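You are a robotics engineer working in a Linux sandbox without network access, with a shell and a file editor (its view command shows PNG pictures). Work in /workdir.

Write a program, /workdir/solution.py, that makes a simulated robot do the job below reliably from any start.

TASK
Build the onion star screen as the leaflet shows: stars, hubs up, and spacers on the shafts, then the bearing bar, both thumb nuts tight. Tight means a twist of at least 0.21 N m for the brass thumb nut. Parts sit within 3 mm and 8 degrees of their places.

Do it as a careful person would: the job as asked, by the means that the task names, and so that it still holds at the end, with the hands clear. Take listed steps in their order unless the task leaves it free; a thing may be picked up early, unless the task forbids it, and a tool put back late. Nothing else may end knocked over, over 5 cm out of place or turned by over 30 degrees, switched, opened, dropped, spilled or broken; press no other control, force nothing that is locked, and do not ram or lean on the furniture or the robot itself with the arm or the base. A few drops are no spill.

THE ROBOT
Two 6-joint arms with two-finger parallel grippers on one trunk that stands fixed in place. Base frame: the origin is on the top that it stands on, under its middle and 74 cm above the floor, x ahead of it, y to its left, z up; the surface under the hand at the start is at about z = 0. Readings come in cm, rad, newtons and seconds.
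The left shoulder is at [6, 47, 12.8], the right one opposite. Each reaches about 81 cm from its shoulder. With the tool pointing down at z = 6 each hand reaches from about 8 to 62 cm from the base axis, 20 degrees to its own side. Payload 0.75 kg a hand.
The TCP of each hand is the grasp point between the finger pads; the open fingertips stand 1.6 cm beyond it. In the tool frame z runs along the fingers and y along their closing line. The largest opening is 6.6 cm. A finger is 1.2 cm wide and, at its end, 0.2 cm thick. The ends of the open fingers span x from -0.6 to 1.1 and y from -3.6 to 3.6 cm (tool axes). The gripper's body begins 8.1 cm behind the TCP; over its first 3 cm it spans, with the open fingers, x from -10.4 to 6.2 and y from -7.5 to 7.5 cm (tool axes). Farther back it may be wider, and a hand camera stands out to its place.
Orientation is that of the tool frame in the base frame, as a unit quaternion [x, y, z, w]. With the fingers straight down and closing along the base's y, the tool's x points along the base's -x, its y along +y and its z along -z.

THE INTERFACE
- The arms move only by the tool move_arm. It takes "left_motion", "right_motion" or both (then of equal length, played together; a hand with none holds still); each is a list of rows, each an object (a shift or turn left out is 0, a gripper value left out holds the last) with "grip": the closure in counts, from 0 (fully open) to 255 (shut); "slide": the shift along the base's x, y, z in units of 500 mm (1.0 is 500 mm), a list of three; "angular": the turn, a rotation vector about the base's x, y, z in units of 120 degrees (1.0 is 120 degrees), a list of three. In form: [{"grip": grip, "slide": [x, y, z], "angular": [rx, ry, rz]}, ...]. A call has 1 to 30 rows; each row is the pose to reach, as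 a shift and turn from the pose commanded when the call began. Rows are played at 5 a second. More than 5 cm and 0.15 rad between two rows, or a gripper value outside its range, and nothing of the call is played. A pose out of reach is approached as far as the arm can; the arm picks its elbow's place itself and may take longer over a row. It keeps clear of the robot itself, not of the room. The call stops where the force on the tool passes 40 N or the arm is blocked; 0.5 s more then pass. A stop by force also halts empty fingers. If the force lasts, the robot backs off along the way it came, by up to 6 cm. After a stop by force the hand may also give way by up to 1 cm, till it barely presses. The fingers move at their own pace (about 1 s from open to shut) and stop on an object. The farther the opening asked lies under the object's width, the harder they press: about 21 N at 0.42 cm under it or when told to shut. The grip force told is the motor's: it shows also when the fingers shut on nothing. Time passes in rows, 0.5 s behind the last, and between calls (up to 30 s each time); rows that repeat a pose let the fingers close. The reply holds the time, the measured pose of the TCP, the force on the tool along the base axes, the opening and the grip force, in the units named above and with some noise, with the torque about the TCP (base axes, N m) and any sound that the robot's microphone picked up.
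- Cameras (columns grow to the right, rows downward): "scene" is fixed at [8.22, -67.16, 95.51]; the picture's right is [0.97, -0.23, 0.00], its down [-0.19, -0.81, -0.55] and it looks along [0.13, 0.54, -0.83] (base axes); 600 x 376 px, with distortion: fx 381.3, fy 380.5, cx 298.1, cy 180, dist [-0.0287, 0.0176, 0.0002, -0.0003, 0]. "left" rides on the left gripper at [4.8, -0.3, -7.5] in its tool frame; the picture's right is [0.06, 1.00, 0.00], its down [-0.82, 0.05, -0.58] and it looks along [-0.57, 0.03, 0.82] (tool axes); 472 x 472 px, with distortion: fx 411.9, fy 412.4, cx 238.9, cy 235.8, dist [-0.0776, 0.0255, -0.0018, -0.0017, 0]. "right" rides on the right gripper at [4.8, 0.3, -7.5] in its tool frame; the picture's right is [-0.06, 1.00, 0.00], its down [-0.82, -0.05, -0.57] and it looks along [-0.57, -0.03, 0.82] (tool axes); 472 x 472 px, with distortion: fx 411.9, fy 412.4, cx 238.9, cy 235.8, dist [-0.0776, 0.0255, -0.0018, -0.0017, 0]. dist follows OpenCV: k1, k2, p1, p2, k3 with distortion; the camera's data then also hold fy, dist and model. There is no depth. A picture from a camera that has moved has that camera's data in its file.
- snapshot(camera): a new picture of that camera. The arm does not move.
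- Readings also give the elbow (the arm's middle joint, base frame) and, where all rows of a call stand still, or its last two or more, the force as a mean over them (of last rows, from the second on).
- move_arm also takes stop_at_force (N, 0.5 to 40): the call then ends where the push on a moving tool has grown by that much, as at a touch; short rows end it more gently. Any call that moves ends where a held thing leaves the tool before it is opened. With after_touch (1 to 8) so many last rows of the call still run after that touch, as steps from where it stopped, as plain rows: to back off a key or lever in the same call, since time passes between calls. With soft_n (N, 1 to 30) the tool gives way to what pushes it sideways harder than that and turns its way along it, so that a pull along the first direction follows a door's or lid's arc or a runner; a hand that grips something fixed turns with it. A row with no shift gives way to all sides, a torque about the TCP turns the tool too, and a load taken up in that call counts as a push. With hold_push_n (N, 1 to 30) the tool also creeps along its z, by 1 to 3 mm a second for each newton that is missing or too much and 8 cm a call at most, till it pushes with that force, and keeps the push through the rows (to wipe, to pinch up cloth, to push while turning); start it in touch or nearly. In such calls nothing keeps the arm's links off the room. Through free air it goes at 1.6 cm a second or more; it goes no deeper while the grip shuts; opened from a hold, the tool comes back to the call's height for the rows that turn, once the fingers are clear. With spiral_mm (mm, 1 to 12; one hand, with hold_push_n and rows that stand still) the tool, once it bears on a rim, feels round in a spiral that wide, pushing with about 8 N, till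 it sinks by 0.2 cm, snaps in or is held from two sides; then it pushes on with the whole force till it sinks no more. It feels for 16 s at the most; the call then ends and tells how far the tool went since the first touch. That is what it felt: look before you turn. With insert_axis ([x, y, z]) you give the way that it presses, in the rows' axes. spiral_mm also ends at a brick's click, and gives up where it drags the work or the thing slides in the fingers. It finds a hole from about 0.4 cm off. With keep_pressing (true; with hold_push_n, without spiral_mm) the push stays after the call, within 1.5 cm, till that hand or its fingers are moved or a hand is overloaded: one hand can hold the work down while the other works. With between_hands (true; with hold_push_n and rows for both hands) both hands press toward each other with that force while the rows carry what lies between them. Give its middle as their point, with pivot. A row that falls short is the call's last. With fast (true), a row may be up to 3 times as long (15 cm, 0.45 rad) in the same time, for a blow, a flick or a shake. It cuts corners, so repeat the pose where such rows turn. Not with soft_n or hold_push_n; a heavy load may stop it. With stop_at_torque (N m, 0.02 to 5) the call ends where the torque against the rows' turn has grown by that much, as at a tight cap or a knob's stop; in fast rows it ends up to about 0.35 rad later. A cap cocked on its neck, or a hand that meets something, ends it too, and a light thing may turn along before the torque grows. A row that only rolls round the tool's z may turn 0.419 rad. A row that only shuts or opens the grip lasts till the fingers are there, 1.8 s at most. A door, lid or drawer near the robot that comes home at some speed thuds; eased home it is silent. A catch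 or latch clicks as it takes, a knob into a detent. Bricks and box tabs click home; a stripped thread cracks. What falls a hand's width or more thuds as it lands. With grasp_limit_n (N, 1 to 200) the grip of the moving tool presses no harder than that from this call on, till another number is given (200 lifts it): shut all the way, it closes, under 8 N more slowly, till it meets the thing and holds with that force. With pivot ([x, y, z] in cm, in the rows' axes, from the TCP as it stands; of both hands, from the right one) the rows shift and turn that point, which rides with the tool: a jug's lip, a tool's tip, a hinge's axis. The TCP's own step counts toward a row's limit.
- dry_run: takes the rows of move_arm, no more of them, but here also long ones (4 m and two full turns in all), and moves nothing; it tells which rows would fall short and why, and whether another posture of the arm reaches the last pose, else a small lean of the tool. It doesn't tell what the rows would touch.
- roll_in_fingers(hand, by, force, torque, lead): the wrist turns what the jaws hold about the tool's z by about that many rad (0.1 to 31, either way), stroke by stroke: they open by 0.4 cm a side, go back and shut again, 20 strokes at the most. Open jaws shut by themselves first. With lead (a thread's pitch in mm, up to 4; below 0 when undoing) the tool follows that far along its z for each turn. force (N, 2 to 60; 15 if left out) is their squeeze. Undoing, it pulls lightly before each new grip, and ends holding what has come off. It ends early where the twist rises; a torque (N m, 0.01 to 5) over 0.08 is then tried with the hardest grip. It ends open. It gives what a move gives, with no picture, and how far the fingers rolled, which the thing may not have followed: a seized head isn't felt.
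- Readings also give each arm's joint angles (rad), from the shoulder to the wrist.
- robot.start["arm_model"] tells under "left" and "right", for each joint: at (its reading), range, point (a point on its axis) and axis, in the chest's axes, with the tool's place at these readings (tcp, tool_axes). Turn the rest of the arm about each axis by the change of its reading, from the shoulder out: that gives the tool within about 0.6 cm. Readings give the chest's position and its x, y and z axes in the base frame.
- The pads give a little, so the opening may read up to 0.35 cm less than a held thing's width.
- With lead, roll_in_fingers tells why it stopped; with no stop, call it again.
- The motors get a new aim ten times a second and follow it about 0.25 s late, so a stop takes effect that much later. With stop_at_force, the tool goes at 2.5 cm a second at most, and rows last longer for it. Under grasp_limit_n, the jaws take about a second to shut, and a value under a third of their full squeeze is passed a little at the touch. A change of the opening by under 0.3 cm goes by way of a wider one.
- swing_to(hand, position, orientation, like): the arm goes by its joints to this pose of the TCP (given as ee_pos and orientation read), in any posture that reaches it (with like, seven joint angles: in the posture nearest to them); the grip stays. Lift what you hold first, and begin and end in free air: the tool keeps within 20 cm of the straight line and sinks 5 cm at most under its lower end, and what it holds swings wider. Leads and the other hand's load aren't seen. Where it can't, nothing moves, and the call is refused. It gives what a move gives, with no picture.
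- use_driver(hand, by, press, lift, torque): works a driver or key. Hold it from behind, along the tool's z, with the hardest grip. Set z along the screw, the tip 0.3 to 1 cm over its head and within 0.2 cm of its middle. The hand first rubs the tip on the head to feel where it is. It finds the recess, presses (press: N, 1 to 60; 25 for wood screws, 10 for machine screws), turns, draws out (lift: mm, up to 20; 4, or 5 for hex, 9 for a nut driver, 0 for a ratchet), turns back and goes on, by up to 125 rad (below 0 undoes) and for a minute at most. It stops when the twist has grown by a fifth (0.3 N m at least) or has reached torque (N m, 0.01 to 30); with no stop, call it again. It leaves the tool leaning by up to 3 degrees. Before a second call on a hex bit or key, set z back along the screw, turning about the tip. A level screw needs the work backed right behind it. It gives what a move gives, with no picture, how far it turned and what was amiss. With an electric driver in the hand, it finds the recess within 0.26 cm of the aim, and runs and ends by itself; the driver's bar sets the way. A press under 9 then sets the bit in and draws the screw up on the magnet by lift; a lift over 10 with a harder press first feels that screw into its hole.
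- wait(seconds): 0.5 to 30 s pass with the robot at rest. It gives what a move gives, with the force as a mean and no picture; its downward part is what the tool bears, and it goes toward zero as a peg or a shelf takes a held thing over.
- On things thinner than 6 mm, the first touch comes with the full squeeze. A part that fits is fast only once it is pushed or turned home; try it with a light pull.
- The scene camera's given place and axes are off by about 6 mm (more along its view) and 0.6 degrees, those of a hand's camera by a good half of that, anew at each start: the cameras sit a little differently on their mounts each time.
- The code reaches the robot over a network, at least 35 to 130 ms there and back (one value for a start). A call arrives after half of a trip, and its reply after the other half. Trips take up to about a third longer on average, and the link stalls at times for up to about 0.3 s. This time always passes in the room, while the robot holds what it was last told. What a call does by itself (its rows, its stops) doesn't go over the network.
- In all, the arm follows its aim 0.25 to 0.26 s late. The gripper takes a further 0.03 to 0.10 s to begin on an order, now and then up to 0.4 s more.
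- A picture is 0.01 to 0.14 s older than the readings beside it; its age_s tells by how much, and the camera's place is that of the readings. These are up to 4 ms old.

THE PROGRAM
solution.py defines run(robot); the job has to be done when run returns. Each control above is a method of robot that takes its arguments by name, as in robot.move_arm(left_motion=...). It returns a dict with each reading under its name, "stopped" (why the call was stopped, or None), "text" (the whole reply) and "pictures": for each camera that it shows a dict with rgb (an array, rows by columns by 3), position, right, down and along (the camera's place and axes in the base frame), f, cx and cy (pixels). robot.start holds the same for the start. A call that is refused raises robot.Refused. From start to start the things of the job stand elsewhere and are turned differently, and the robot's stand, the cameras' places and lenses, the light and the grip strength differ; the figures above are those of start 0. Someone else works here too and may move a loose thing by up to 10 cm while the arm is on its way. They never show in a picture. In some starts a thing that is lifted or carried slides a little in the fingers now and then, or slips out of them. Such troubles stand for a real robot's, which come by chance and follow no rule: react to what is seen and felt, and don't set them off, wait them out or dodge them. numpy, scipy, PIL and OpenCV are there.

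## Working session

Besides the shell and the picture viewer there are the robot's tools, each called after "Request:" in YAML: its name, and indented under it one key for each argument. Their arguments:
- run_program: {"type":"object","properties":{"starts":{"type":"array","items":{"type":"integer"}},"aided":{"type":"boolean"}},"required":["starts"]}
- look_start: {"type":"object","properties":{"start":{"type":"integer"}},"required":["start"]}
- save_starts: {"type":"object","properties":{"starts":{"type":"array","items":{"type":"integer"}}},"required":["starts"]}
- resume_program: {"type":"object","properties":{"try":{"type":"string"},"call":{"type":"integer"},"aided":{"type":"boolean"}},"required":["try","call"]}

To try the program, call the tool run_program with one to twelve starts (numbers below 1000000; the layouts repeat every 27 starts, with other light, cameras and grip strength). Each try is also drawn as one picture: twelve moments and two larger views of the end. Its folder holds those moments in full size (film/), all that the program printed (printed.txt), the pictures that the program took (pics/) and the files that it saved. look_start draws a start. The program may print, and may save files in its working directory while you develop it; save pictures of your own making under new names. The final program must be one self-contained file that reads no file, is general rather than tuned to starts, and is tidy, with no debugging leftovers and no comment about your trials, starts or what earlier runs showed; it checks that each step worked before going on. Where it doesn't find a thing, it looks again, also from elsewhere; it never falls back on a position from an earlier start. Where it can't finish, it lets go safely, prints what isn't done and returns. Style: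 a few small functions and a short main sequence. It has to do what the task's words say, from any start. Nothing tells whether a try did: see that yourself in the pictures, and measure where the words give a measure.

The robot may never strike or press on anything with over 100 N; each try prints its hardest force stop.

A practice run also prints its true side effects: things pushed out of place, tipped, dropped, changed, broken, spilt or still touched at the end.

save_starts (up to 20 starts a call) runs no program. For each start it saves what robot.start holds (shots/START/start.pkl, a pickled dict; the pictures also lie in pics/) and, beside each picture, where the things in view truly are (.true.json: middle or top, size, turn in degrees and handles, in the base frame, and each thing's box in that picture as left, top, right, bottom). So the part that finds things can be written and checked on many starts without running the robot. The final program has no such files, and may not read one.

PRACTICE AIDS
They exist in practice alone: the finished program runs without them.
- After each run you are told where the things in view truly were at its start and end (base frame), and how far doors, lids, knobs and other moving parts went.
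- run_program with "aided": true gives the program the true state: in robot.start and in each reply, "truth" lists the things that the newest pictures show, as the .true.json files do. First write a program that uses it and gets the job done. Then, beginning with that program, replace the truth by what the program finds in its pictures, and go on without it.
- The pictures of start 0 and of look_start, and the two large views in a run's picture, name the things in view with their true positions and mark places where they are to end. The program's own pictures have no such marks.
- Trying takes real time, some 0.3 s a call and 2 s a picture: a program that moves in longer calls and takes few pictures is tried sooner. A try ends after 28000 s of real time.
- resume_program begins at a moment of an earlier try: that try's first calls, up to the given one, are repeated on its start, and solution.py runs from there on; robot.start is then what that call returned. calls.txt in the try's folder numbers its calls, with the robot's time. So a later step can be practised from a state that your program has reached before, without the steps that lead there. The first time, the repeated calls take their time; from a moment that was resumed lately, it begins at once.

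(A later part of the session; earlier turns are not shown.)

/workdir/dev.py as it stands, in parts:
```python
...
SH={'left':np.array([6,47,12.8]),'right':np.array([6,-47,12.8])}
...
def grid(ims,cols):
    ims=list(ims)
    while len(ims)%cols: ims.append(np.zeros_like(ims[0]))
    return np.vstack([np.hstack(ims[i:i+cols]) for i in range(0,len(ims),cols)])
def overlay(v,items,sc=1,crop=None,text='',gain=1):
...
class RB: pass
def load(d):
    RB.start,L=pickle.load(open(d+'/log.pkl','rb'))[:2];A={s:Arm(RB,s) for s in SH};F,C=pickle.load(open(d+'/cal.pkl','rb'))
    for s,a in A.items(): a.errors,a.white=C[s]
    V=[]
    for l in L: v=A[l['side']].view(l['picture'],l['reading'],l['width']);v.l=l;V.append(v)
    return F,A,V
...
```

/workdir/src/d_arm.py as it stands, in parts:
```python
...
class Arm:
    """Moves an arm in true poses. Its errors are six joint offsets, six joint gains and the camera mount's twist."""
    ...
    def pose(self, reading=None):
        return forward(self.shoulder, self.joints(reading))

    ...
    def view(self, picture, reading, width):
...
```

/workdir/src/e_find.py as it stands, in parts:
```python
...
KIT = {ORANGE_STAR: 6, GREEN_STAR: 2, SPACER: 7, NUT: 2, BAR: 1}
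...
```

Request:
run_program:
  starts: [0]

```text
start 0: the program ran to its end; ended at 224 s after 126 calls; force stops 0; side effects: none; picture: runs/011_start0/film.png
truly, at the start (base frame, cm): cleaning star middle [13.8, 24.6, 1.1], turned 81.0 degrees; hex spacer middle [38.9, -20.4, 1.1], turned 113.0 degrees; cleaning star middle [9.7, -13.1, 1.1], turned 162.0 degrees; hex spacer middle [23.1, -5.9, 1.1], turned 88.0 degrees; cleaning star middle [30.4, 19.3, 1.1], turned -176.0 degrees; hex spacer middle [42.6, -12.5, 1.1], turned -20.0 degrees; cleaning star middle [47.2, -47.1, 1.1], turned -90.0 degrees; hex spacer middle [48.2, -11.1, 1.1], turned -115.0 degrees; cleaning star middle [14.0, 4.1, 1.1], turned 159.0 degrees; hex spacer middle [57.5, 27.0, 1.1], turned -88.0 degrees; cleaning star middle [35.0, -45.3, 1.1], turned -33.0 degrees; hex spacer middle [47.2, -29.2, 1.1], turned 58.0 degrees; cleaning star middle [27.0, -28.5, 1.1], turned 58.0 degrees; hex spacer middle [39.3, -1.6, 1.1], turned -29.0 degrees; cleaning star middle [32.9, 34.0, 1.1], turned 151.0 degrees; bearing bar middle [48.8, 21.7, 1.8], turned -90.0 degrees
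truly, at the end (base frame, cm): cleaning star middle [13.8, 24.6, 1.1], turned 81.0 degrees; cleaning star middle [9.7, -13.1, 1.1], turned 162.0 degrees; hex spacer middle [32.5, -6.0, 2.9], turned 31.0 degrees; cleaning star middle [30.4, 19.3, 1.1], turned -176.0 degrees; hex spacer middle [42.6, -12.5, 1.1], turned -20.0 degrees; cleaning star middle [32.5, -11.9, 2.9], turned -30.0 degrees; hex spacer middle [48.2, -11.1, 1.1], turned -115.0 degrees; cleaning star middle [14.0, 4.1, 1.1], turned 159.0 degrees; hex spacer middle [57.5, 27.0, 1.1], turned -88.0 degrees; cleaning star middle [35.0, -45.3, 1.1], turned -33.0 degrees; hex spacer middle [47.2, -29.2, 1.1], turned 58.0 degrees; cleaning star middle [27.0, -28.5, 1.1], turned 58.0 degrees; hex spacer middle [39.3, -1.6, 1.1], turned -29.0 degrees; cleaning star middle [27.4, 33.8, 1.1], turned 153.0 degrees; bearing bar middle [48.8, 21.7, 1.8], turned -90.0 degrees; brass thumb nut middle [41.5, 4.6, 0.8], turned 112.0 degrees
57.34 tilt 15.0
  [31] settle 1 [[0.04, -0.03, 0.1]]
  [32] pre [0.01, -0.03, -0.01, -0.0, 0.0, 0.7] 0.97
  [32] down [-0.04, -0.16, 0.04] [0.8, 0.9, 4.2]
  [33] hold [-0.01, -0.1, 0.0, 0.0, -0.3, -0.4] sup 0.89 w 2.88
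  [34] hold [0.0, -0.0, -0.01, 0.0, 0.2, 0.4] sup 0.94 w 2.88
  [34] settle 3 [[0.05, -0.06, 0.05]]
  [34] sink 13.1 [-0.01, -0.04, 0.32, 0.5, 0.0, -0.0] [0.9, 2.5, 3.7]
  [34] sink 11.37 [-0.05, 0.01, 0.52, 0.7, -0.3, 0.0] [1.7, 3.5, 4.7]
  [34] fall 3.34 heading 0.21
  [34] sink 9.81 [-0.06, 0.02, 0.58, 0.5, -0.2, 0.2] [1.7, 4.2, 3.6]
  [34] sink 8.26 [-0.05, 0.02, 0.51, 0.5, -0.1, 0.1] [0.8, 3.4, 3.9]
  [34] sink 6.7 [-0.07, 0.04, 0.59, 0.7, -0.1, 0.2] [0.9, 2.9, 3.9]
  [34] sink 5.15 [-0.07, 0.03, 0.62, 0.6, 0.1, 0.2] [1.2, 3.1, 3.2]
  [36] seated [-0.08, -0.05, -0.76, -0.0, -0.0, 0.5] 0.44
== orange star [-5.9   1.81] from [ 46.9 -46.8]  t 164.6
  [37] inspect [46.83, -46.94, 0.19, -0.0, 0.1, 0.4] moved [-0.1, -0.13, 0.15] 0.75
  [37] plan right 1.58 heading 0.39 tilt 8.0
  [37] settle 1 [[0.0, 0.15, 0.04]]
  [38] pre [0.04, -0.02, -0.08, -0.1, 0.1, -0.2] 0.9
  [38] down [-0.07, -0.1, -0.02] [0.8, 0.1, 3.5]
  [39] hold [0.01, -0.09, -0.06, -0.3, -0.1, 0.0] sup 0.87 w 2.88
  [40] hold [-0.07, -0.0, -0.11, -0.2, 0.3, -9.8] sup 0.9 w 2.82
  [40] settle 6 [[-0.07, 0.04, 0.06]]
  [40] sink 13.1 [0.03, 0.12, 0.07, -0.1, 0.3, 0.1] [0.9, 1.4, 3.4]
  [40] sink 11.37 [-0.1, 0.03, 0.11, -0.1, 0.1, 0.0] [1.6, 2.4, 3.7]
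  [40] fall 4.08 heading 70.74
  [40] sink 10.0 [-0.07, 0.02, 0.01, -0.1, 0.1, -0.1] [2.0, 1.8, 3.3]
  [40] sink 8.63 [-0.07, -0.02, 0.16, -0.3, -0.3, 0.0] [2.9, 3.1, 4.4]
  [40] sink 7.26 [-0.08, -0.01, 0.23, -0.3, -0.4, -0.1] [2.1, 3.1, 4.9]
  [40] sink 5.89 [-0.08, -0.0, 0.3, -0.0, -0.3, 0.1] [2.4, 2.3, 5.0]
  [42] seated [-0.15, 0.12, 0.05, 0.2, 0.0, -0.5] 0.75
== orange star [5.9  1.81] from [32.4 34.1]  t 52.7
  [43] inspect [32.34, 34.11, 0.24, 0.0, 0.0, 1.3] moved [-0.02, 0.02, -0.12] 0.78
  [43] plan left 1.99 heading 1.26 tilt 8.0
  [43] settle 1 [[-0.02, 0.09, -0.03]]
  [44] pre [0.0, 0.0, 0.0, -0.0, 0.0, 0.0] 0.0
Traceback (most recent call last):
  File "solution.py", line 1120, in run
    work(robot)  # DEBUG
    ~~~~^^^^^^^
  File "solution.py", line 1113, in work
    fit_one(bench, seat)
    ~~~~~~~^^^^^^^^^^^^^
  File "solution.py", line 1094, in fit_one
    hold = pick(bench, plan)
  File "solution.py", line 1010, in pick
    raise Trouble(f"the {kind.name} has moved")
<run_path>.Trouble: the orange star has moved
```

```bash
cd /workdir; d=$(ls -d runs/* | tail -1); head -70 $d/printed.txt
```

```text
cal [32.32 -5.92] 0.38 misses [2.  3.7 3.7 4.2] 16
  [30] leaflet [54.4, -5.6, 0.0, 0.0, 0.0, -0.0] found [6, 2, 7, 2, 1]
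== spacer [0.   1.81] from [22.9 -5.8]  t 99.2
  [31] inspect [22.92, -5.82, -0.01, 0.0, 0.0, 57.3] moved [-0.02, 0.01, 0.17] 0.86
  [31] plan right 2.01 heading 57.34 tilt 15.0
  [31] settle 1 [[0.04, -0.03, 0.1]]
  [32] pre [0.01, -0.03, -0.01, -0.0, 0.0, 0.7] 0.97
  [32] down [-0.04, -0.16, 0.04] [0.8, 0.9, 4.2]
  [33] hold [-0.01, -0.1, 0.0, 0.0, -0.3, -0.4] sup 0.89 w 2.88
  [34] hold [0.0, -0.0, -0.01, 0.0, 0.2, 0.4] sup 0.94 w 2.88
  [34] settle 3 [[0.05, -0.06, 0.05]]
  [34] sink 13.1 [-0.01, -0.04, 0.32, 0.5, 0.0, -0.0] [0.9, 2.5, 3.7]
  [34] sink 11.37 [-0.05, 0.01, 0.52, 0.7, -0.3, 0.0] [1.7, 3.5, 4.7]
  [34] fall 3.34 heading 0.21
  [34] sink 9.81 [-0.06, 0.02, 0.58, 0.5, -0.2, 0.2] [1.7, 4.2, 3.6]
  [34] sink 8.26 [-0.05, 0.02, 0.51, 0.5, -0.1, 0.1] [0.8, 3.4, 3.9]
  [34] sink 6.7 [-0.07, 0.04, 0.59, 0.7, -0.1, 0.2] [0.9, 2.9, 3.9]
  [34] sink 5.15 [-0.07, 0.03, 0.62, 0.6, 0.1, 0.2] [1.2, 3.1, 3.2]
  [36] seated [-0.08, -0.05, -0.76, -0.0, -0.0, 0.5] 0.44
== orange star [-5.9   1.81] from [ 46.9 -46.8]  t 164.6
  [37] inspect [46.83, -46.94, 0.19, -0.0, 0.1, 0.4] moved [-0.1, -0.13, 0.15] 0.75
  [37] plan right 1.58 heading 0.39 tilt 8.0
  [37] settle 1 [[0.0, 0.15, 0.04]]
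  [38] pre [0.04, -0.02, -0.08, -0.1, 0.1, -0.2] 0.9
  [38] down [-0.07, -0.1, -0.02] [0.8, 0.1, 3.5]
  [39] hold [0.01, -0.09, -0.06, -0.3, -0.1, 0.0] sup 0.87 w 2.88
  [40] hold [-0.07, -0.0, -0.11, -0.2, 0.3, -9.8] sup 0.9 w 2.82
  [40] settle 6 [[-0.07, 0.04, 0.06]]
  [40] sink 13.1 [0.03, 0.12, 0.07, -0.1, 0.3, 0.1] [0.9, 1.4, 3.4]
  [40] sink 11.37 [-0.1, 0.03, 0.11, -0.1, 0.1, 0.0] [1.6, 2.4, 3.7]
  [40] fall 4.08 heading 70.74
  [40] sink 10.0 [-0.07, 0.02, 0.01, -0.1, 0.1, -0.1] [2.0, 1.8, 3.3]
  [40] sink 8.63 [-0.07, -0.02, 0.16, -0.3, -0.3, 0.0] [2.9, 3.1, 4.4]
  [40] sink 7.26 [-0.08, -0.01, 0.23, -0.3, -0.4, -0.1] [2.1, 3.1, 4.9]
  [40] sink 5.89 [-0.08, -0.0, 0.3, -0.0, -0.3, 0.1] [2.4, 2.3, 5.0]
  [42] seated [-0.15, 0.12, 0.05, 0.2, 0.0, -0.5] 0.75
== orange star [5.9  1.81] from [32.4 34.1]  t 52.7
  [43] inspect [32.34, 34.11, 0.24, 0.0, 0.0, 1.3] moved [-0.02, 0.02, -0.12] 0.78
  [43] plan left 1.99 heading 1.26 tilt 8.0
  [43] settle 1 [[-0.02, 0.09, -0.03]]
  [44] pre [0.0, 0.0, 0.0, -0.0, 0.0, 0.0] 0.0
Traceback (most recent call last):
  File "solution.py", line 1120, in run
    work(robot)  # DEBUG
    ~~~~^^^^^^^
  File "solution.py", line 1113, in work
    fit_one(bench, seat)
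    ~~~~~~~^^^^^^^^^^^^^
  File "solution.py", line 1094, in fit_one
    hold = pick(bench, plan)
  File "solution.py", line 1010, in pick
    raise Trouble(f"the {kind.name} has moved")
<run_path>.Trouble: the orange star has moved
```

```bash
cd /workdir && export OMP_NUM_THREADS=1 && cat >> dev.py <<'E'
KINDS={k.name:k for k in KIT}
def views(d):
    if not os.path.isdir(d): d='/workdir/runs/%03d_start%s'%(int(d.split('_')[0]),d.split('_')[1])
    RB.start,L=pickle.load(open(d+'/log.pkl','rb'))[:2];A={s:Arm(RB,s) for s in SH}
    class VV:
        log=L;arms=A
        def __len__(s): return len(L)
        def __getitem__(s,i):
            l=L[i];a=A[l['side']];a.errors,a.white=[(m['errors'],m['white']) for m in L if m['side']==l['side']][-1];a.given_mount=l['given'];p=dict(l['picture'])
            if 'rgb' not in p: p['rgb']=cv2.imdecode(p['png'],1)
            v=a.view(p,l['reading'],l['width']);v.l=l;v.arm=a;v.tool=a.pose(v.reading);return v
    return VV()
E
cat > sv.py <<'E'
# sv.py cols scale run_start n n n-m [run_start n ...]   (n as printed in [n])
from dev import *
ims=[]
for a in sys.argv[3:]:
    if '_' in a: V=views(a);name=a;continue
    r=list(map(int,a.split('-')))
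    for n in range(r[0],min(r[-1],len(V))+1):
        v=V[n-1];ims.append(overlay(v,[(KINDS[k].shape,p) for k,p in v.l.get('show',[])],float(sys.argv[2]),text='%s %d %s %s'%(name,n,v.l['side'],v.l['tag'])))
cv2.imwrite('view/a.png',grid(ims,int(sys.argv[1])))
E
python sv.py 4 0.8 11_0 31-32 34-36 40-42
```

```text
(no output)
```

View /workdir/view/a.png

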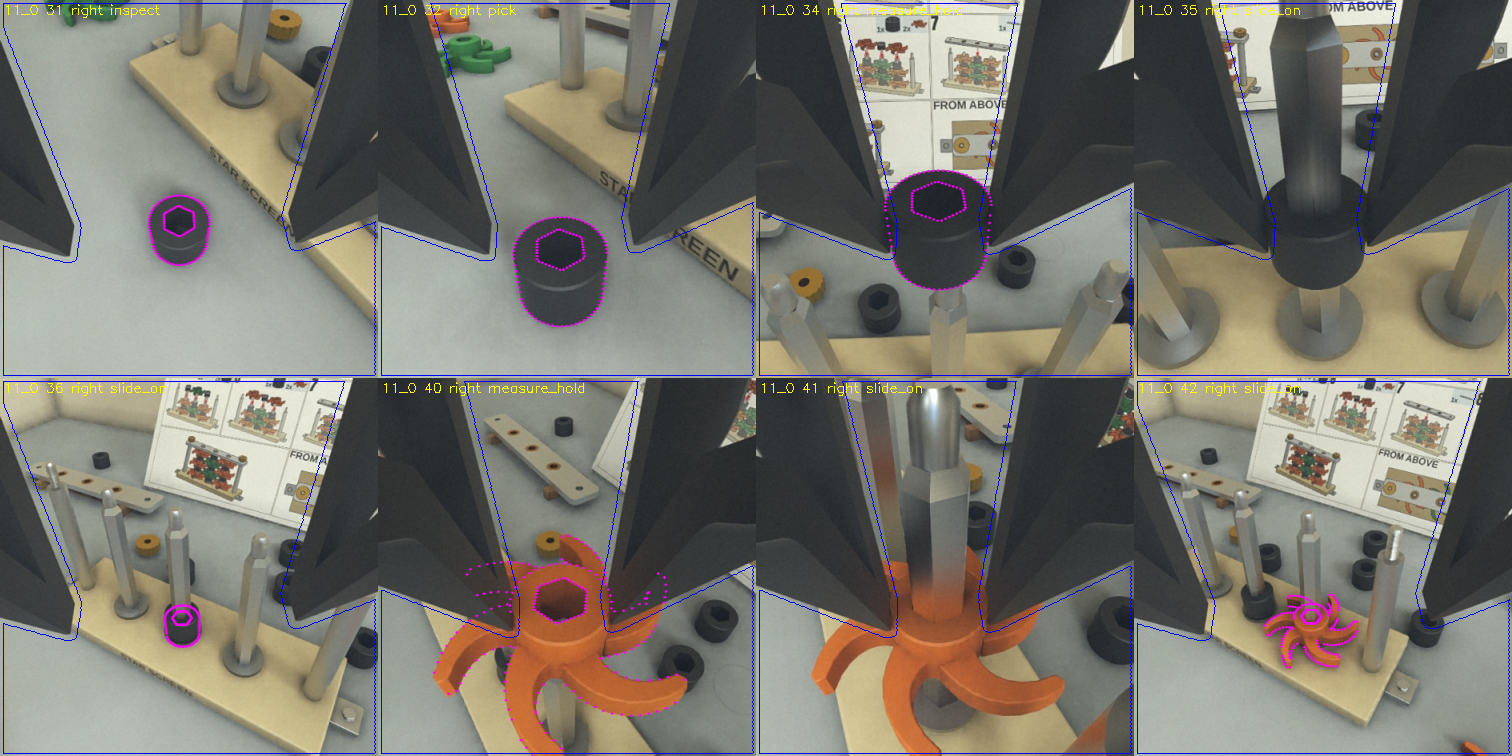

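```bash
cd /workdir && ls && wc -l src/* && cat build.sh && cat src/a_geo.py src/b_fit.py
```

```text
base.py
build.sh
cal1.py
dev.py
ed.py
geo1.pkl
geo1.py
geo2.pkl
geo2.py
geo3.py
geo4.pkl
geo4.py
geo5.pkl
geo5.py
geo6.py
kin.py
lib0.py
mg.py
mont.py
pics
pj.py
plot.py
runs
sel.py
shots
shp.py
solution.py
src
start0
stats.py
sv.py
t1.py
t2.py
t_cal.py
view
vis0.py
  108 src/a_geo.py
  142 src/b_fit.py
   75 src/c_shapes.py
  139 src/d_arm.py
  144 src/e_find.py
   60 src/f_cal.py
  108 src/g_world.py
  120 src/h_plan.py
  218 src/i_work.py
   10 src/w_debug.py
   74 src/x_arm0.py
   45 src/x_exp1.py
   25 src/x_exp2.py
   16 src/x_exp3.py
 1284 total
#!/bin/bash
cd /workdir; cat src/[a-w]_*.py $@ > solution.py; python -c "import ast;ast.parse(open('solution.py').read())"; wc -l solution.py
import itertools
from dataclasses import dataclass
from functools import cache, partial

import cv2
import numpy as np
from numpy.linalg import inv, norm
from scipy import ndimage
from scipy.optimize import least_squares
from scipy.spatial.transform import Rotation

# ---------------------------------------------------------------- poses (4 x 4, in cm and rad)

DEG = np.pi / 180
UP = np.array([0.0, 0.0, 1.0])


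def shift(x=0.0, y=0.0, z=0.0):
    pose = np.eye(4)
    pose[:3, 3] = x, y, z
    return pose


def turn_x(angle):
    c, s = np.cos(angle), np.sin(angle)
    return np.array([[1, 0, 0, 0], [0, c, -s, 0], [0, s, c, 0], [0, 0, 0, 1]])


def turn_y(angle):
    c, s = np.cos(angle), np.sin(angle)
    return np.array([[c, 0, s, 0], [0, 1, 0, 0], [-s, 0, c, 0], [0, 0, 0, 1]])


def turn_z(angle):
    c, s = np.cos(angle), np.sin(angle)
    return np.array([[c, -s, 0, 0], [s, c, 0, 0], [0, 0, 1, 0], [0, 0, 0, 1]])


def from_twist(twist):
    pose = shift(*twist[:3])
    pose[:3, :3] = cv2.Rodrigues(np.asarray(twist[3:6], float))[0]
    return pose


def to_twist(pose):
    return np.r_[pose[:3, 3], Rotation.from_matrix(pose[:3, :3]).as_rotvec()]


def apply(pose, points):
    return np.asarray(points) @ pose[:3, :3].T + pose[:3, 3]


def raised(pose, height):
    return shift(z=height) @ pose


def yaw_of(pose):
    return np.arctan2(-pose[0, 1], pose[1, 1])


def lean_of(pose):
    return np.arccos(np.clip(pose[2, 2], -1, 1))


def wrap(angle, period=2 * np.pi):
    return (angle + period / 2) % period - period / 2


def pointing(heading, tilt=0.0):
    """Tool turned to the heading, its fingers swung forward from straight down by the tilt."""
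    return turn_z(heading) @ turn_y(np.pi - tilt)


def aiming(eye, target, heading):
    """Tool pose that has the hand camera at the eye, seeing the target between the fingertips."""
    upright = pointing(heading)
    swing = Rotation.align_vectors(np.subtract(target, eye), apply(upright, [-0.45, 0, 0.89]))[0]
    return from_twist(np.r_[eye, swing.as_rotvec()]) @ upright @ shift(-4.8, 0, 7.5)


# ---------------------------------------------------------------- kinematics

UPPER_ARM, FOREARM, HAND, CRANK = 30.585, 30.0, 19.97, 0.19596
JOINT_LOW = np.array([-2.9, -1.7, 0.55, -2.0, 0.2, -2.95])
JOINT_HIGH = np.array([2.9, 1.18, 2.95, 2.0, 2.15, 2.95])
FRICTION_LAG = np.array([3.5, 11.0, 10.0, 3.0, 6.0, 4.5]) / 1000


def forward(shoulder, q):
    return (shift(*shoulder) @ turn_z(q[0]) @ turn_y(q[1] + CRANK) @ shift(z=UPPER_ARM)
            @ turn_y(q[2] - CRANK) @ shift(z=FOREARM) @ turn_z(q[3]) @ turn_y(q[4])
            @ turn_z(q[5]) @ shift(z=HAND))


def wrist_of(shoulder, pose):
    return pose[:3, 3] - HAND * pose[:3, 2] - shoulder


def inverse(shoulder, pose):
    x, y, z = wrist_of(shoulder, pose)
    cosine = (x * x + y * y + z * z - UPPER_ARM ** 2 - FOREARM ** 2) / (2 * UPPER_ARM * FOREARM)
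    bend = np.arccos(np.clip(cosine, -1, 1))
    waist = np.arctan2(y, x)
    upper = np.arctan2(np.hypot(x, y), z) - np.arctan2(FOREARM * np.sin(bend), UPPER_ARM + FOREARM * np.cos(bend))
    m = (turn_z(waist) @ turn_y(upper + bend)).T @ pose
    return np.array([waist, upper - CRANK, bend + CRANK, np.arctan2(m[1, 2], m[0, 2]),
                     lean_of(m), np.arctan2(m[2, 1], -m[2, 0])])



# ---------------------------------------------------------------- fitting outlines to pictures
# An outline is an array of edge points. Each row holds a place, the edge's direction and the
# colour that is stronger on its left as the camera sees it (ANY where that isn't known).

ANY = np.zeros(3)
BRIGHT = np.ones(3) / 3
YELLOW = np.array([0.5, 0.5, -1.0])
ORANGE = np.array([0.6, 0.0, -0.6])
GREEN = np.array([-0.6, 1.0, -0.4])


@dataclass
class Fit:
    pose: np.ndarray
    support: float
    information: np.ndarray


class View:
    """A hand camera's picture, scaled so that the table is white, and the pose of that camera."""

    def __init__(self, picture, camera, white):
        self.picture, self.camera = picture, camera
        self.image = cv2.GaussianBlur((picture["rgb"] / white).astype(np.float32), (0, 0), 0.8)
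        self.open = np.zeros(self.image.shape[:2], np.uint8)
        self.open[3:-3, 3:-3] = 1

    def project(self, points, pose=np.eye(4)):
        local = apply(inv(self.camera) @ pose, points)
        x, y = np.moveaxis(local[..., :2] / np.maximum(local[..., 2:], 0.01), -1, 0)
        lens = self.picture
        k1, k2, p1, p2, _ = lens["dist"]
        r2 = np.minimum(x * x + y * y, 2.0)
        gain = 1 + k1 * r2 + k2 * r2 * r2 + np.clip(2 * p1 * y + 2 * p2 * x, -0.1, 0.1)
        return np.stack([lens["f"] * (x * gain + p2 * r2) + lens["cx"],
                         lens["fy"] * (y * gain + p1 * r2) + lens["cy"]], -1)

    def cover(self, points, pose):
        """Leave out the part of the picture that a convex body hides."""
        hull = cv2.convexHull(self.project(points, pose).clip(-5000, 5000).astype(np.int32))
        cv2.fillConvexPoly(self.open, hull, 0)
        cv2.polylines(self.open, [hull], True, 0, 10)

    def shows(self, pixels):
        column, row = np.moveaxis(pixels.clip(0, len(self.open) - 1).astype(int), -1, 0)
        return self.open[row, column] > 0

    def colours(self, pixels):
        return cv2.remap(self.image, pixels.astype(np.float32), None, cv2.INTER_LINEAR,
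                         borderMode=cv2.BORDER_REPLICATE)

    def match(self, shape, pose, reach):
        """For each edge point in view: its place, the picture's edge nearest to it, its normal, found or not."""
        edges = shape((inv(pose) @ self.camera)[:3, 3])
        pixels = self.project(edges[:, :3], pose)
        along = self.project(edges[:, :3] + 0.01 * edges[:, 3:6], pose) - pixels
        along /= norm(along, axis=1, keepdims=True) + 1e-12
        left = along[:, ::-1] * [1, -1]
        steps = np.arange(-reach - 1, reach + 1.01, 0.5)
        line = pixels[:, None] + left[:, None] * steps[:, None]
        profile = sum(self.colours(line + k * along[:, None]) for k in (-1.5, 0, 1.5)) / 3
        slope = (profile[:, 2:] - profile[:, :-2]) / (0.3 + 0.7 * profile[:, 1:-1].mean(2, keepdims=True))
        rise = np.where(edges[:, 6:].any(1, keepdims=True), (slope * edges[:, None, 6:]).sum(2),
                        norm(slope, axis=2) / 2)
        peaks = (rise[:, 1:-1] >= rise[:, 2:]) & (rise[:, 1:-1] > rise[:, :-2]) & (rise[:, 1:-1] > 0.016)
        merit = peaks * rise[:, 1:-1] * np.exp(-(steps[2:-2] / reach) ** 2)
        best = merit.argmax(1)
        before, top, after = (rise[np.arange(len(best)), best + k] for k in range(3))
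        offset = steps[best + 2] + 0.25 * (before - after) / np.minimum(before - 2 * top + after, -1e-9)
        targets = pixels + left * offset[:, None]
        shown, found = self.shows(pixels), peaks.any(1) & self.shows(targets)
        return edges[shown, :3], targets[shown], left[shown], found[shown]

    def fit(self, shape, guess, spread, reaches):
        """Move a shape onto the picture's edges. The spread tells how far off the guess may be, in its own axes."""
        pose, stiffness = guess, np.diag(1 / np.square(spread))
        for reach in reaches:
            points, targets, left, found = self.match(shape, pose, reach)
            if found.sum() < 10:
                return Fit(guess, 0.0, np.zeros((6, 6)))
            for _ in range(3):
                misses = np.array([((self.project(points, pose @ from_twist(nudge)) - targets) * left).sum(1)[found]
                                   for nudge in np.eye(7, 6) * 1e-4])
                miss, slopes = misses[6], (misses[:6] - misses[6]) / 1e-4
                weighted = slopes / (1 + (4 * miss / reach) ** 2) / (0.5 * reach) ** 2
                information = weighted @ slopes.T
                pull = weighted @ miss + stiffness @ to_twist(inv(guess) @ pose)
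                pose = pose @ from_twist(-np.linalg.solve(information + stiffness, pull))
        return Fit(pose, np.exp(-miss ** 2 / 2).sum() / len(found), information)


def straight(start, end, count, colour=ANY):
    start, span = np.array(start, float), np.subtract(end, start)
    places = start + span * (np.arange(count)[:, None] + 0.5) / count
    return np.c_[places, np.tile(np.r_[span / norm(span), colour], (count, 1))]


def arc(y, z, radius, count, colour=ANY, first=0.0, last=2 * np.pi):
    angles = first + (last - first) * (np.arange(count) + 0.5) / count
    c, s = np.cos(angles), np.sin(angles)
    return np.c_[radius * c, y + radius * s, np.full(count, z), -s, c, np.zeros(count), np.tile(colour, (count, 1))]


def chain(corners, z, gap, colour=ANY):
    return np.vstack([straight((*a, z), (*b, z), max(1, round(norm(np.subtract(b, a)) / gap)), colour)
                      for a, b in zip(corners, corners[1:])])


def hexagon(radius, y=0.0):
    return [(radius * np.cos(k * np.pi / 3), y + radius * np.sin(k * np.pi / 3)) for k in range(7)]


def facing(edges, eye):
    return (eye[0] - edges[:, 0]) * edges[:, 4] > (eye[1] - edges[:, 1]) * edges[:, 3]


def silhouette(rim, foot, eye):
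    """Outline of an upright prism: its top rim on the far side and its foot on the near side."""
    edges = rim.copy()
    edges[facing(rim, eye), 2] = foot
    return edges


def flanks(y, radius, foot, top, eye, count, colour=ANY):
    bearing = np.arctan2(eye[1] - y, eye[0])
    half = np.arccos(min(1.0, radius / np.hypot(eye[1] - y, eye[0])))
    right, left = ((radius * np.cos(a), y + radius * np.sin(a)) for a in (bearing + half, bearing - half))
    count = count if half > 1 else 0
    return np.vstack([straight((*right, foot), (*right, top), count, colour),
                      straight((*left, top), (*left, foot), count, colour)])


def unhidden(edges, eye, cylinders):
    """The edge points that none of the upright cylinders (y, radius, foot, top) hides."""
    for y, radius, foot, top in cylinders:
        ray, origin = eye - edges[:, :3], edges[:, :2] - [0, y]
        low, high = (np.clip((z - edges[:, 2]) / ray[:, 2], 0, 1) for z in (foot, top))
        nearest = np.clip(-(origin * ray[:, :2]).sum(1) / (ray[:, :2] ** 2).sum(1), low, high)
        edges = edges[(high < 1e-4) | (norm(origin + nearest[:, None] * ray[:, :2], axis=1) > radius)]
    return edges
```

```bash
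cd /workdir && cat src/c_shapes.py src/d_arm.py
```

```text
# ---------------------------------------------------------------- the kit
# Each thing has its origin under its middle. Hexagons have a corner on x; frame and bar run along y.

SHAFTS, POSTS = (-5.9, 0.0, 5.9), (-11.8, 11.8)
COLLAR_TOP, HEX_TOP, POST_TOP, SHAFT_TOP, STUD_TOP = 1.81, 12.27, 12.97, 14.2, 14.97
HUB_HEIGHT, BAR_HEIGHT, NUT_HEIGHT, REST_HEIGHT = 2.2, 0.8, 1.6, 1.4
BASE_CORNERS = np.array([(1, -1), (1, 1), (-1, 1), (-1, -1), (1, -1)]) * [4.43, 13.44]
BASE_RIM = chain(BASE_CORNERS, 1.35, 0.5, YELLOW)
UPRIGHTS = ([(y, 0.66, 1.9, HEX_TOP) for y in SHAFTS] + [(y, 0.42, HEX_TOP, 14.0) for y in SHAFTS]
            + [(y, 0.74, 1.4, 12.9) for y in POSTS] + [(y, 0.34, POST_TOP, 14.9) for y in POSTS])
STAR_ARM = np.array([(0.98, -1.24), (1.8, -1.35), (2.57, -1.22), (3.28, -0.81), (3.8, -0.24), (4.1, 0.36),
                     (3.77, 0.57), (3.29, -0.04), (2.75, -0.4), (2.13, -0.51), (1.57, -0.3)])
STAR_ARMS = [STAR_ARM @ turn_z(k * np.pi / 3)[:2, :2] for k in range(6)]
STAR_RIM = np.vstack([chain(corners, 1.11, 0.3) for corners in STAR_ARMS])
BORE = chain(hexagon(0.845), HUB_HEIGHT, 0.12, -BRIGHT)
NUT_HOLE = arc(0, NUT_HEIGHT, 0.41, 30, -BRIGHT)
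BAR_RIM = np.vstack([chain(np.array(side) * k, BAR_HEIGHT, 0.5, BRIGHT) for k in (1, -1)
                     for side in ([(2.0, -12.5), (2.0, 12.5)], [(1, 13.5), (-1, 13.5)])])
BAR_HOLES = np.vstack([arc(y, BAR_HEIGHT, 0.525, 16, -BRIGHT) for y in SHAFTS]
                      + [arc(y, BAR_HEIGHT, 0.43, 12, -BRIGHT) for y in POSTS])
LEAFLET = np.array([(19.5, 21, 33.8), (0, 21, 0), (0, -21, 0), (19.5, -21, 33.8), (19.5, -21, 0), (19.5, 21, 0)])
FINGER = np.array([(-0.15, 0, 1.65), (0.9, 0, 1.65), (0.9, 0.2, 1.65), (2.05, 2.85, -4.5),
                   (-2.3, 0.6, -4.5), (-4, 1, -9), (-2, 5, -6)])


def base_shape(eye):
    collars = [silhouette(arc(y, COLLAR_TOP, 1.685, 28, -YELLOW), 1.35, eye) for y in SHAFTS]
    return unhidden(np.vstack([silhouette(BASE_RIM, 0.0, eye)] + collars), eye, UPRIGHTS)


def frame_shape(eye):
    edges = [flanks(y, 0.48, 13.0, 13.9, eye, 4) for y in SHAFTS]
    edges += [straight((*corner, 2.2), (*corner, 12.1), 12) for y in SHAFTS for corner in hexagon(0.81, y)[:6]]
    edges += [chain(hexagon(0.81, y), HEX_TOP, 0.3) for y in SHAFTS]
    for y in POSTS:
        edges += [flanks(y, 0.79, 2.0, 12.8, eye, 20), flanks(y, 0.39, 13.4, 14.8, eye, 5), arc(y, POST_TOP, 0.79, 14)]
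    return np.vstack([base_shape(eye), unhidden(np.vstack(edges), eye, UPRIGHTS)])


def star_outline(colour, eye):
    arms = unhidden(silhouette(STAR_RIM, 0.1, eye), eye, [(0, 1.5, 0, HUB_HEIGHT)])
    arms[:, 6:] = colour
    hub = arc(0, 2.15, 1.48, 40)
    return np.vstack([arms, hub[~facing(hub, eye)]])


def spacer_outline(eye):
    return np.vstack([silhouette(arc(0, 2.13, 1.49, 60, -BRIGHT), 0.06, eye), flanks(0, 1.49, 0.2, 2.0, eye, 6, -BRIGHT)])


def nut_outline(eye):
    return silhouette(arc(0, NUT_HEIGHT, 1.44, 70, YELLOW), 0.48, eye)


def bar_outline(eye):
    return np.vstack([BAR_RIM] + [arc(y, BAR_HEIGHT, 0.925, 24, ORANGE) for y in SHAFTS])


def block(xs, ys, zs, gap=0.9):
    """Points on the faces of a box."""
    ticks = [np.linspace(low, high, int(np.ceil((high - low) / gap)) + 1) for low, high in (xs, ys, zs)]
    points = np.stack(np.meshgrid(*ticks), -1).reshape(-1, 3)
    return points[((points == points.min(0)) | (points == points.max(0))).any(1)]


@cache
def hand_body(opening):
    """Points on the hand, in the tool frame."""
    finger = np.vstack([block((-0.3 - 2.3 * t, 0.95 + 2.0 * t), (0.5 * t, 0.25 + 2.55 * t), (z, z))
                        for z in np.linspace(1.65, -7, 12) for t in [min(1, (1.65 - z) / 6.15)]]) + [0, opening / 2, 0]
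    return np.vstack([finger, finger * [1, -1, 1], block((-3.5, 3), (-7.4, 7.4), (-9.8, -7)),
                      block((3, 6.2), (-1.2, 1.2), (-9.2, -7)), block((-11, -3.5), (-2.8, 2.8), (-13.5, -9.4)),
                      block((-3.5, 3.5), (-3.5, 3.5), (-23, -9.8), 1.8)])


# ---------------------------------------------------------------- one arm

WIDE_OPEN = 6.6
ELBOW_ROOM = 51.0


class Trouble(Exception):
    """A step didn't work."""


def camera_pose(picture):
    axes = Rotation.from_matrix(np.c_[picture["right"], picture["down"], picture["along"]])
    return from_twist(np.r_[picture["position"], axes.as_rotvec()])


class Arm:
    """Moves an arm in true poses. Its errors are six joint offsets, six joint gains and the camera mount's twist."""

    def __init__(self, robot, side):
        self.robot, self.side = robot, side
        self.shoulder = np.add(robot.start["arm_model"][side]["point"][1], robot.start["chest position"]).round(1)
        self.sign = np.sign(self.shoulder[1])
        self.posture = np.array([-self.sign, 0.6, 1.0, 0.0, 1.4, 0.0])
        self.errors = np.zeros(18)
        self.white = np.full(3, 150.0)
        self.way = np.zeros(6)
        self.note(robot.start)
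        self.given_mount = inv(self.reading) @ camera_pose(robot.start["pictures"][side])
        self.rebase()

    def note(self, reply):
        turn = Rotation.from_quat(reply[self.side + "_orientation"])
        self.reading = from_twist(np.r_[reply[self.side + "_ee_pos"], turn.as_rotvec()])
        self.width = reply[self.side + "_width"]
        self.force = np.array(reply[self.side + "_contact_force"])
        self.reply = reply
        return reply

    def offsets(self, q):
        return self.errors[:6] + self.errors[6:12] * (q - self.posture)

    def joints(self, reading=None):
        q = inverse(self.shoulder, self.reading if reading is None else reading)
        return q + self.offsets(q)

    def pose(self, reading=None):
        return forward(self.shoulder, self.joints(reading))

    def mount(self):
        return self.given_mount @ from_twist(self.errors[12:])

    def rebase(self):
        """Count further moves from where the arm has got to."""
        self.goal = self.joints()

    def command(self):
        """The pose to ask for: each joint leads its goal by as much as friction will hold it back."""
        return forward(self.shoulder, self.goal - self.offsets(self.goal) + FRICTION_LAG * self.way)

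    def play(self, path, opening=None, **options):
        """Run through a list of joint angles. False if the arm was stopped."""
        for first in range(0, len(path), 30):
            rows, start = [], self.command()
            for q in path[first:first + 30]:
                self.way = np.clip(self.way + (q - self.goal) / 0.0005, -1, 1)
                self.goal = q
                pose = self.command()
                rows.append({"slide": list((pose - start)[:3, 3] / 50),
                             "angular": list(to_twist(pose @ inv(start))[3:] / (120 * DEG))})
                if opening is not None:
                    rows[-1]["grip"] = round(255 * (1 - opening / WIDE_OPEN))
            if self.note(self.robot.move_arm(**{self.side + "_motion": rows}, **options))["stopped"]:
                print('STOP', self.side, self.reply['stopped'], self.pose()[:3, 3].round(2), self.force)  # DEBUG
                self.way = np.zeros(6)
                self.rebase()
                return False
        return True

    def reaches(self, pose, spare=0.0):
        q = inverse(self.shoulder, pose)
        read = q - self.offsets(q)
        elbow_y = self.shoulder[1] + UPPER_ARM * np.sin(q[1] + CRANK) * np.sin(q[0])
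        return (read > JOINT_LOW + spare).all() and (read < JOINT_HIGH - spare).all() and abs(elbow_y) < ELBOW_ROOM

    def line(self, poses, stride=3.0):
        """Joint angles along straight lines through the poses, in rows that are a stride apart at most."""
        path, ahead = [self.goal], [inverse(self.shoulder, pose) for pose in poses]
        while ahead:
            here, there = forward(self.shoulder, path[-1]), forward(self.shoulder, ahead[0])
            step = to_twist(inv(here) @ there)
            rows = max(norm(step[:3]) / stride, norm(step[3:]) / 0.09)
            count = np.ceil(rows)
            if rows < 1.15:
                path.append(ahead.pop(0))
            else:
                between = forward(self.shoulder, path[-1] + (ahead[0] - path[-1]) / count)
                between[:3, 3] = (here + (there - here) / count)[:3, 3]
                ahead.insert(0, inverse(self.shoulder, between))
            if len(path) + len(ahead) > 400:
                raise Trouble("the way is out of reach")
        return path[1:] + path[-1:]

    def move(self, *poses, stride=3.0, **options):
        return self.play(self.line(poses, stride), **options)

    def grip(self, opening, **options):
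        self.play([self.goal] * 6, opening, **options)

    def settle(self, pose, tolerance, points=((0, 0, 1.6),)):
        """Come down on a pose in free air, again and again, until the points of the tool are where they should be."""
        for attempt in range(8):
            self.goal = self.goal + (self.joints() - self.goal) * (0.6 if attempt else 1.0)
            self.move(raised(pose, 0.6), raised(pose, 0.6), raised(pose, 0.3), pose, stride=1.5)
            miss = apply(self.pose(), points) - apply(pose, points)
            if norm(miss * [1, 1, 0.5], axis=1).max() < tolerance:
                break
        dbg('settle', attempt + 1, miss)  # DEBUG

    def view(self, picture, reading, width):
        reading = reading.copy()
        reading[:3, :3] = (camera_pose(picture) @ inv(self.given_mount))[:3, :3]
        view = View(picture, self.pose(reading) @ self.mount(), self.white)
        view.reading, view.width = reading, width
        for side in (1, -1):
            view.cover((FINGER + [0, width / 2, 0]) * [1, side, 1], self.pose(reading))
        return view

    def look(self):
        picture = self.robot.snapshot(camera=self.side)["pictures"][self.side]
        LOG.append(dict(side=self.side, picture=picture, reading=self.reading, width=self.width, errors=self.errors.copy(), white=self.white, given=self.given_mount, tag=sys._getframe(1).f_code.co_name, note=NOTE[0]))  # DEBUG
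        return self.view(picture, self.reading, self.width)
import sys, pickle  # DEBUG
LOG, NOTE = [], ['']  # DEBUG
def dbg(*a):  # DEBUG
    print('  [%d]' % len(LOG), *[np.round(x, 2).tolist() if isinstance(x, (np.ndarray, float, np.floating)) else x for x in a])  # DEBUG
def brief(p):  # DEBUG
    t = to_twist(p @ turn_z(-yaw_of(p))); return np.r_[t[:3], (t[3:5] / DEG).round(1), round(yaw_of(p) / DEG, 1)]  # DEBUG
```

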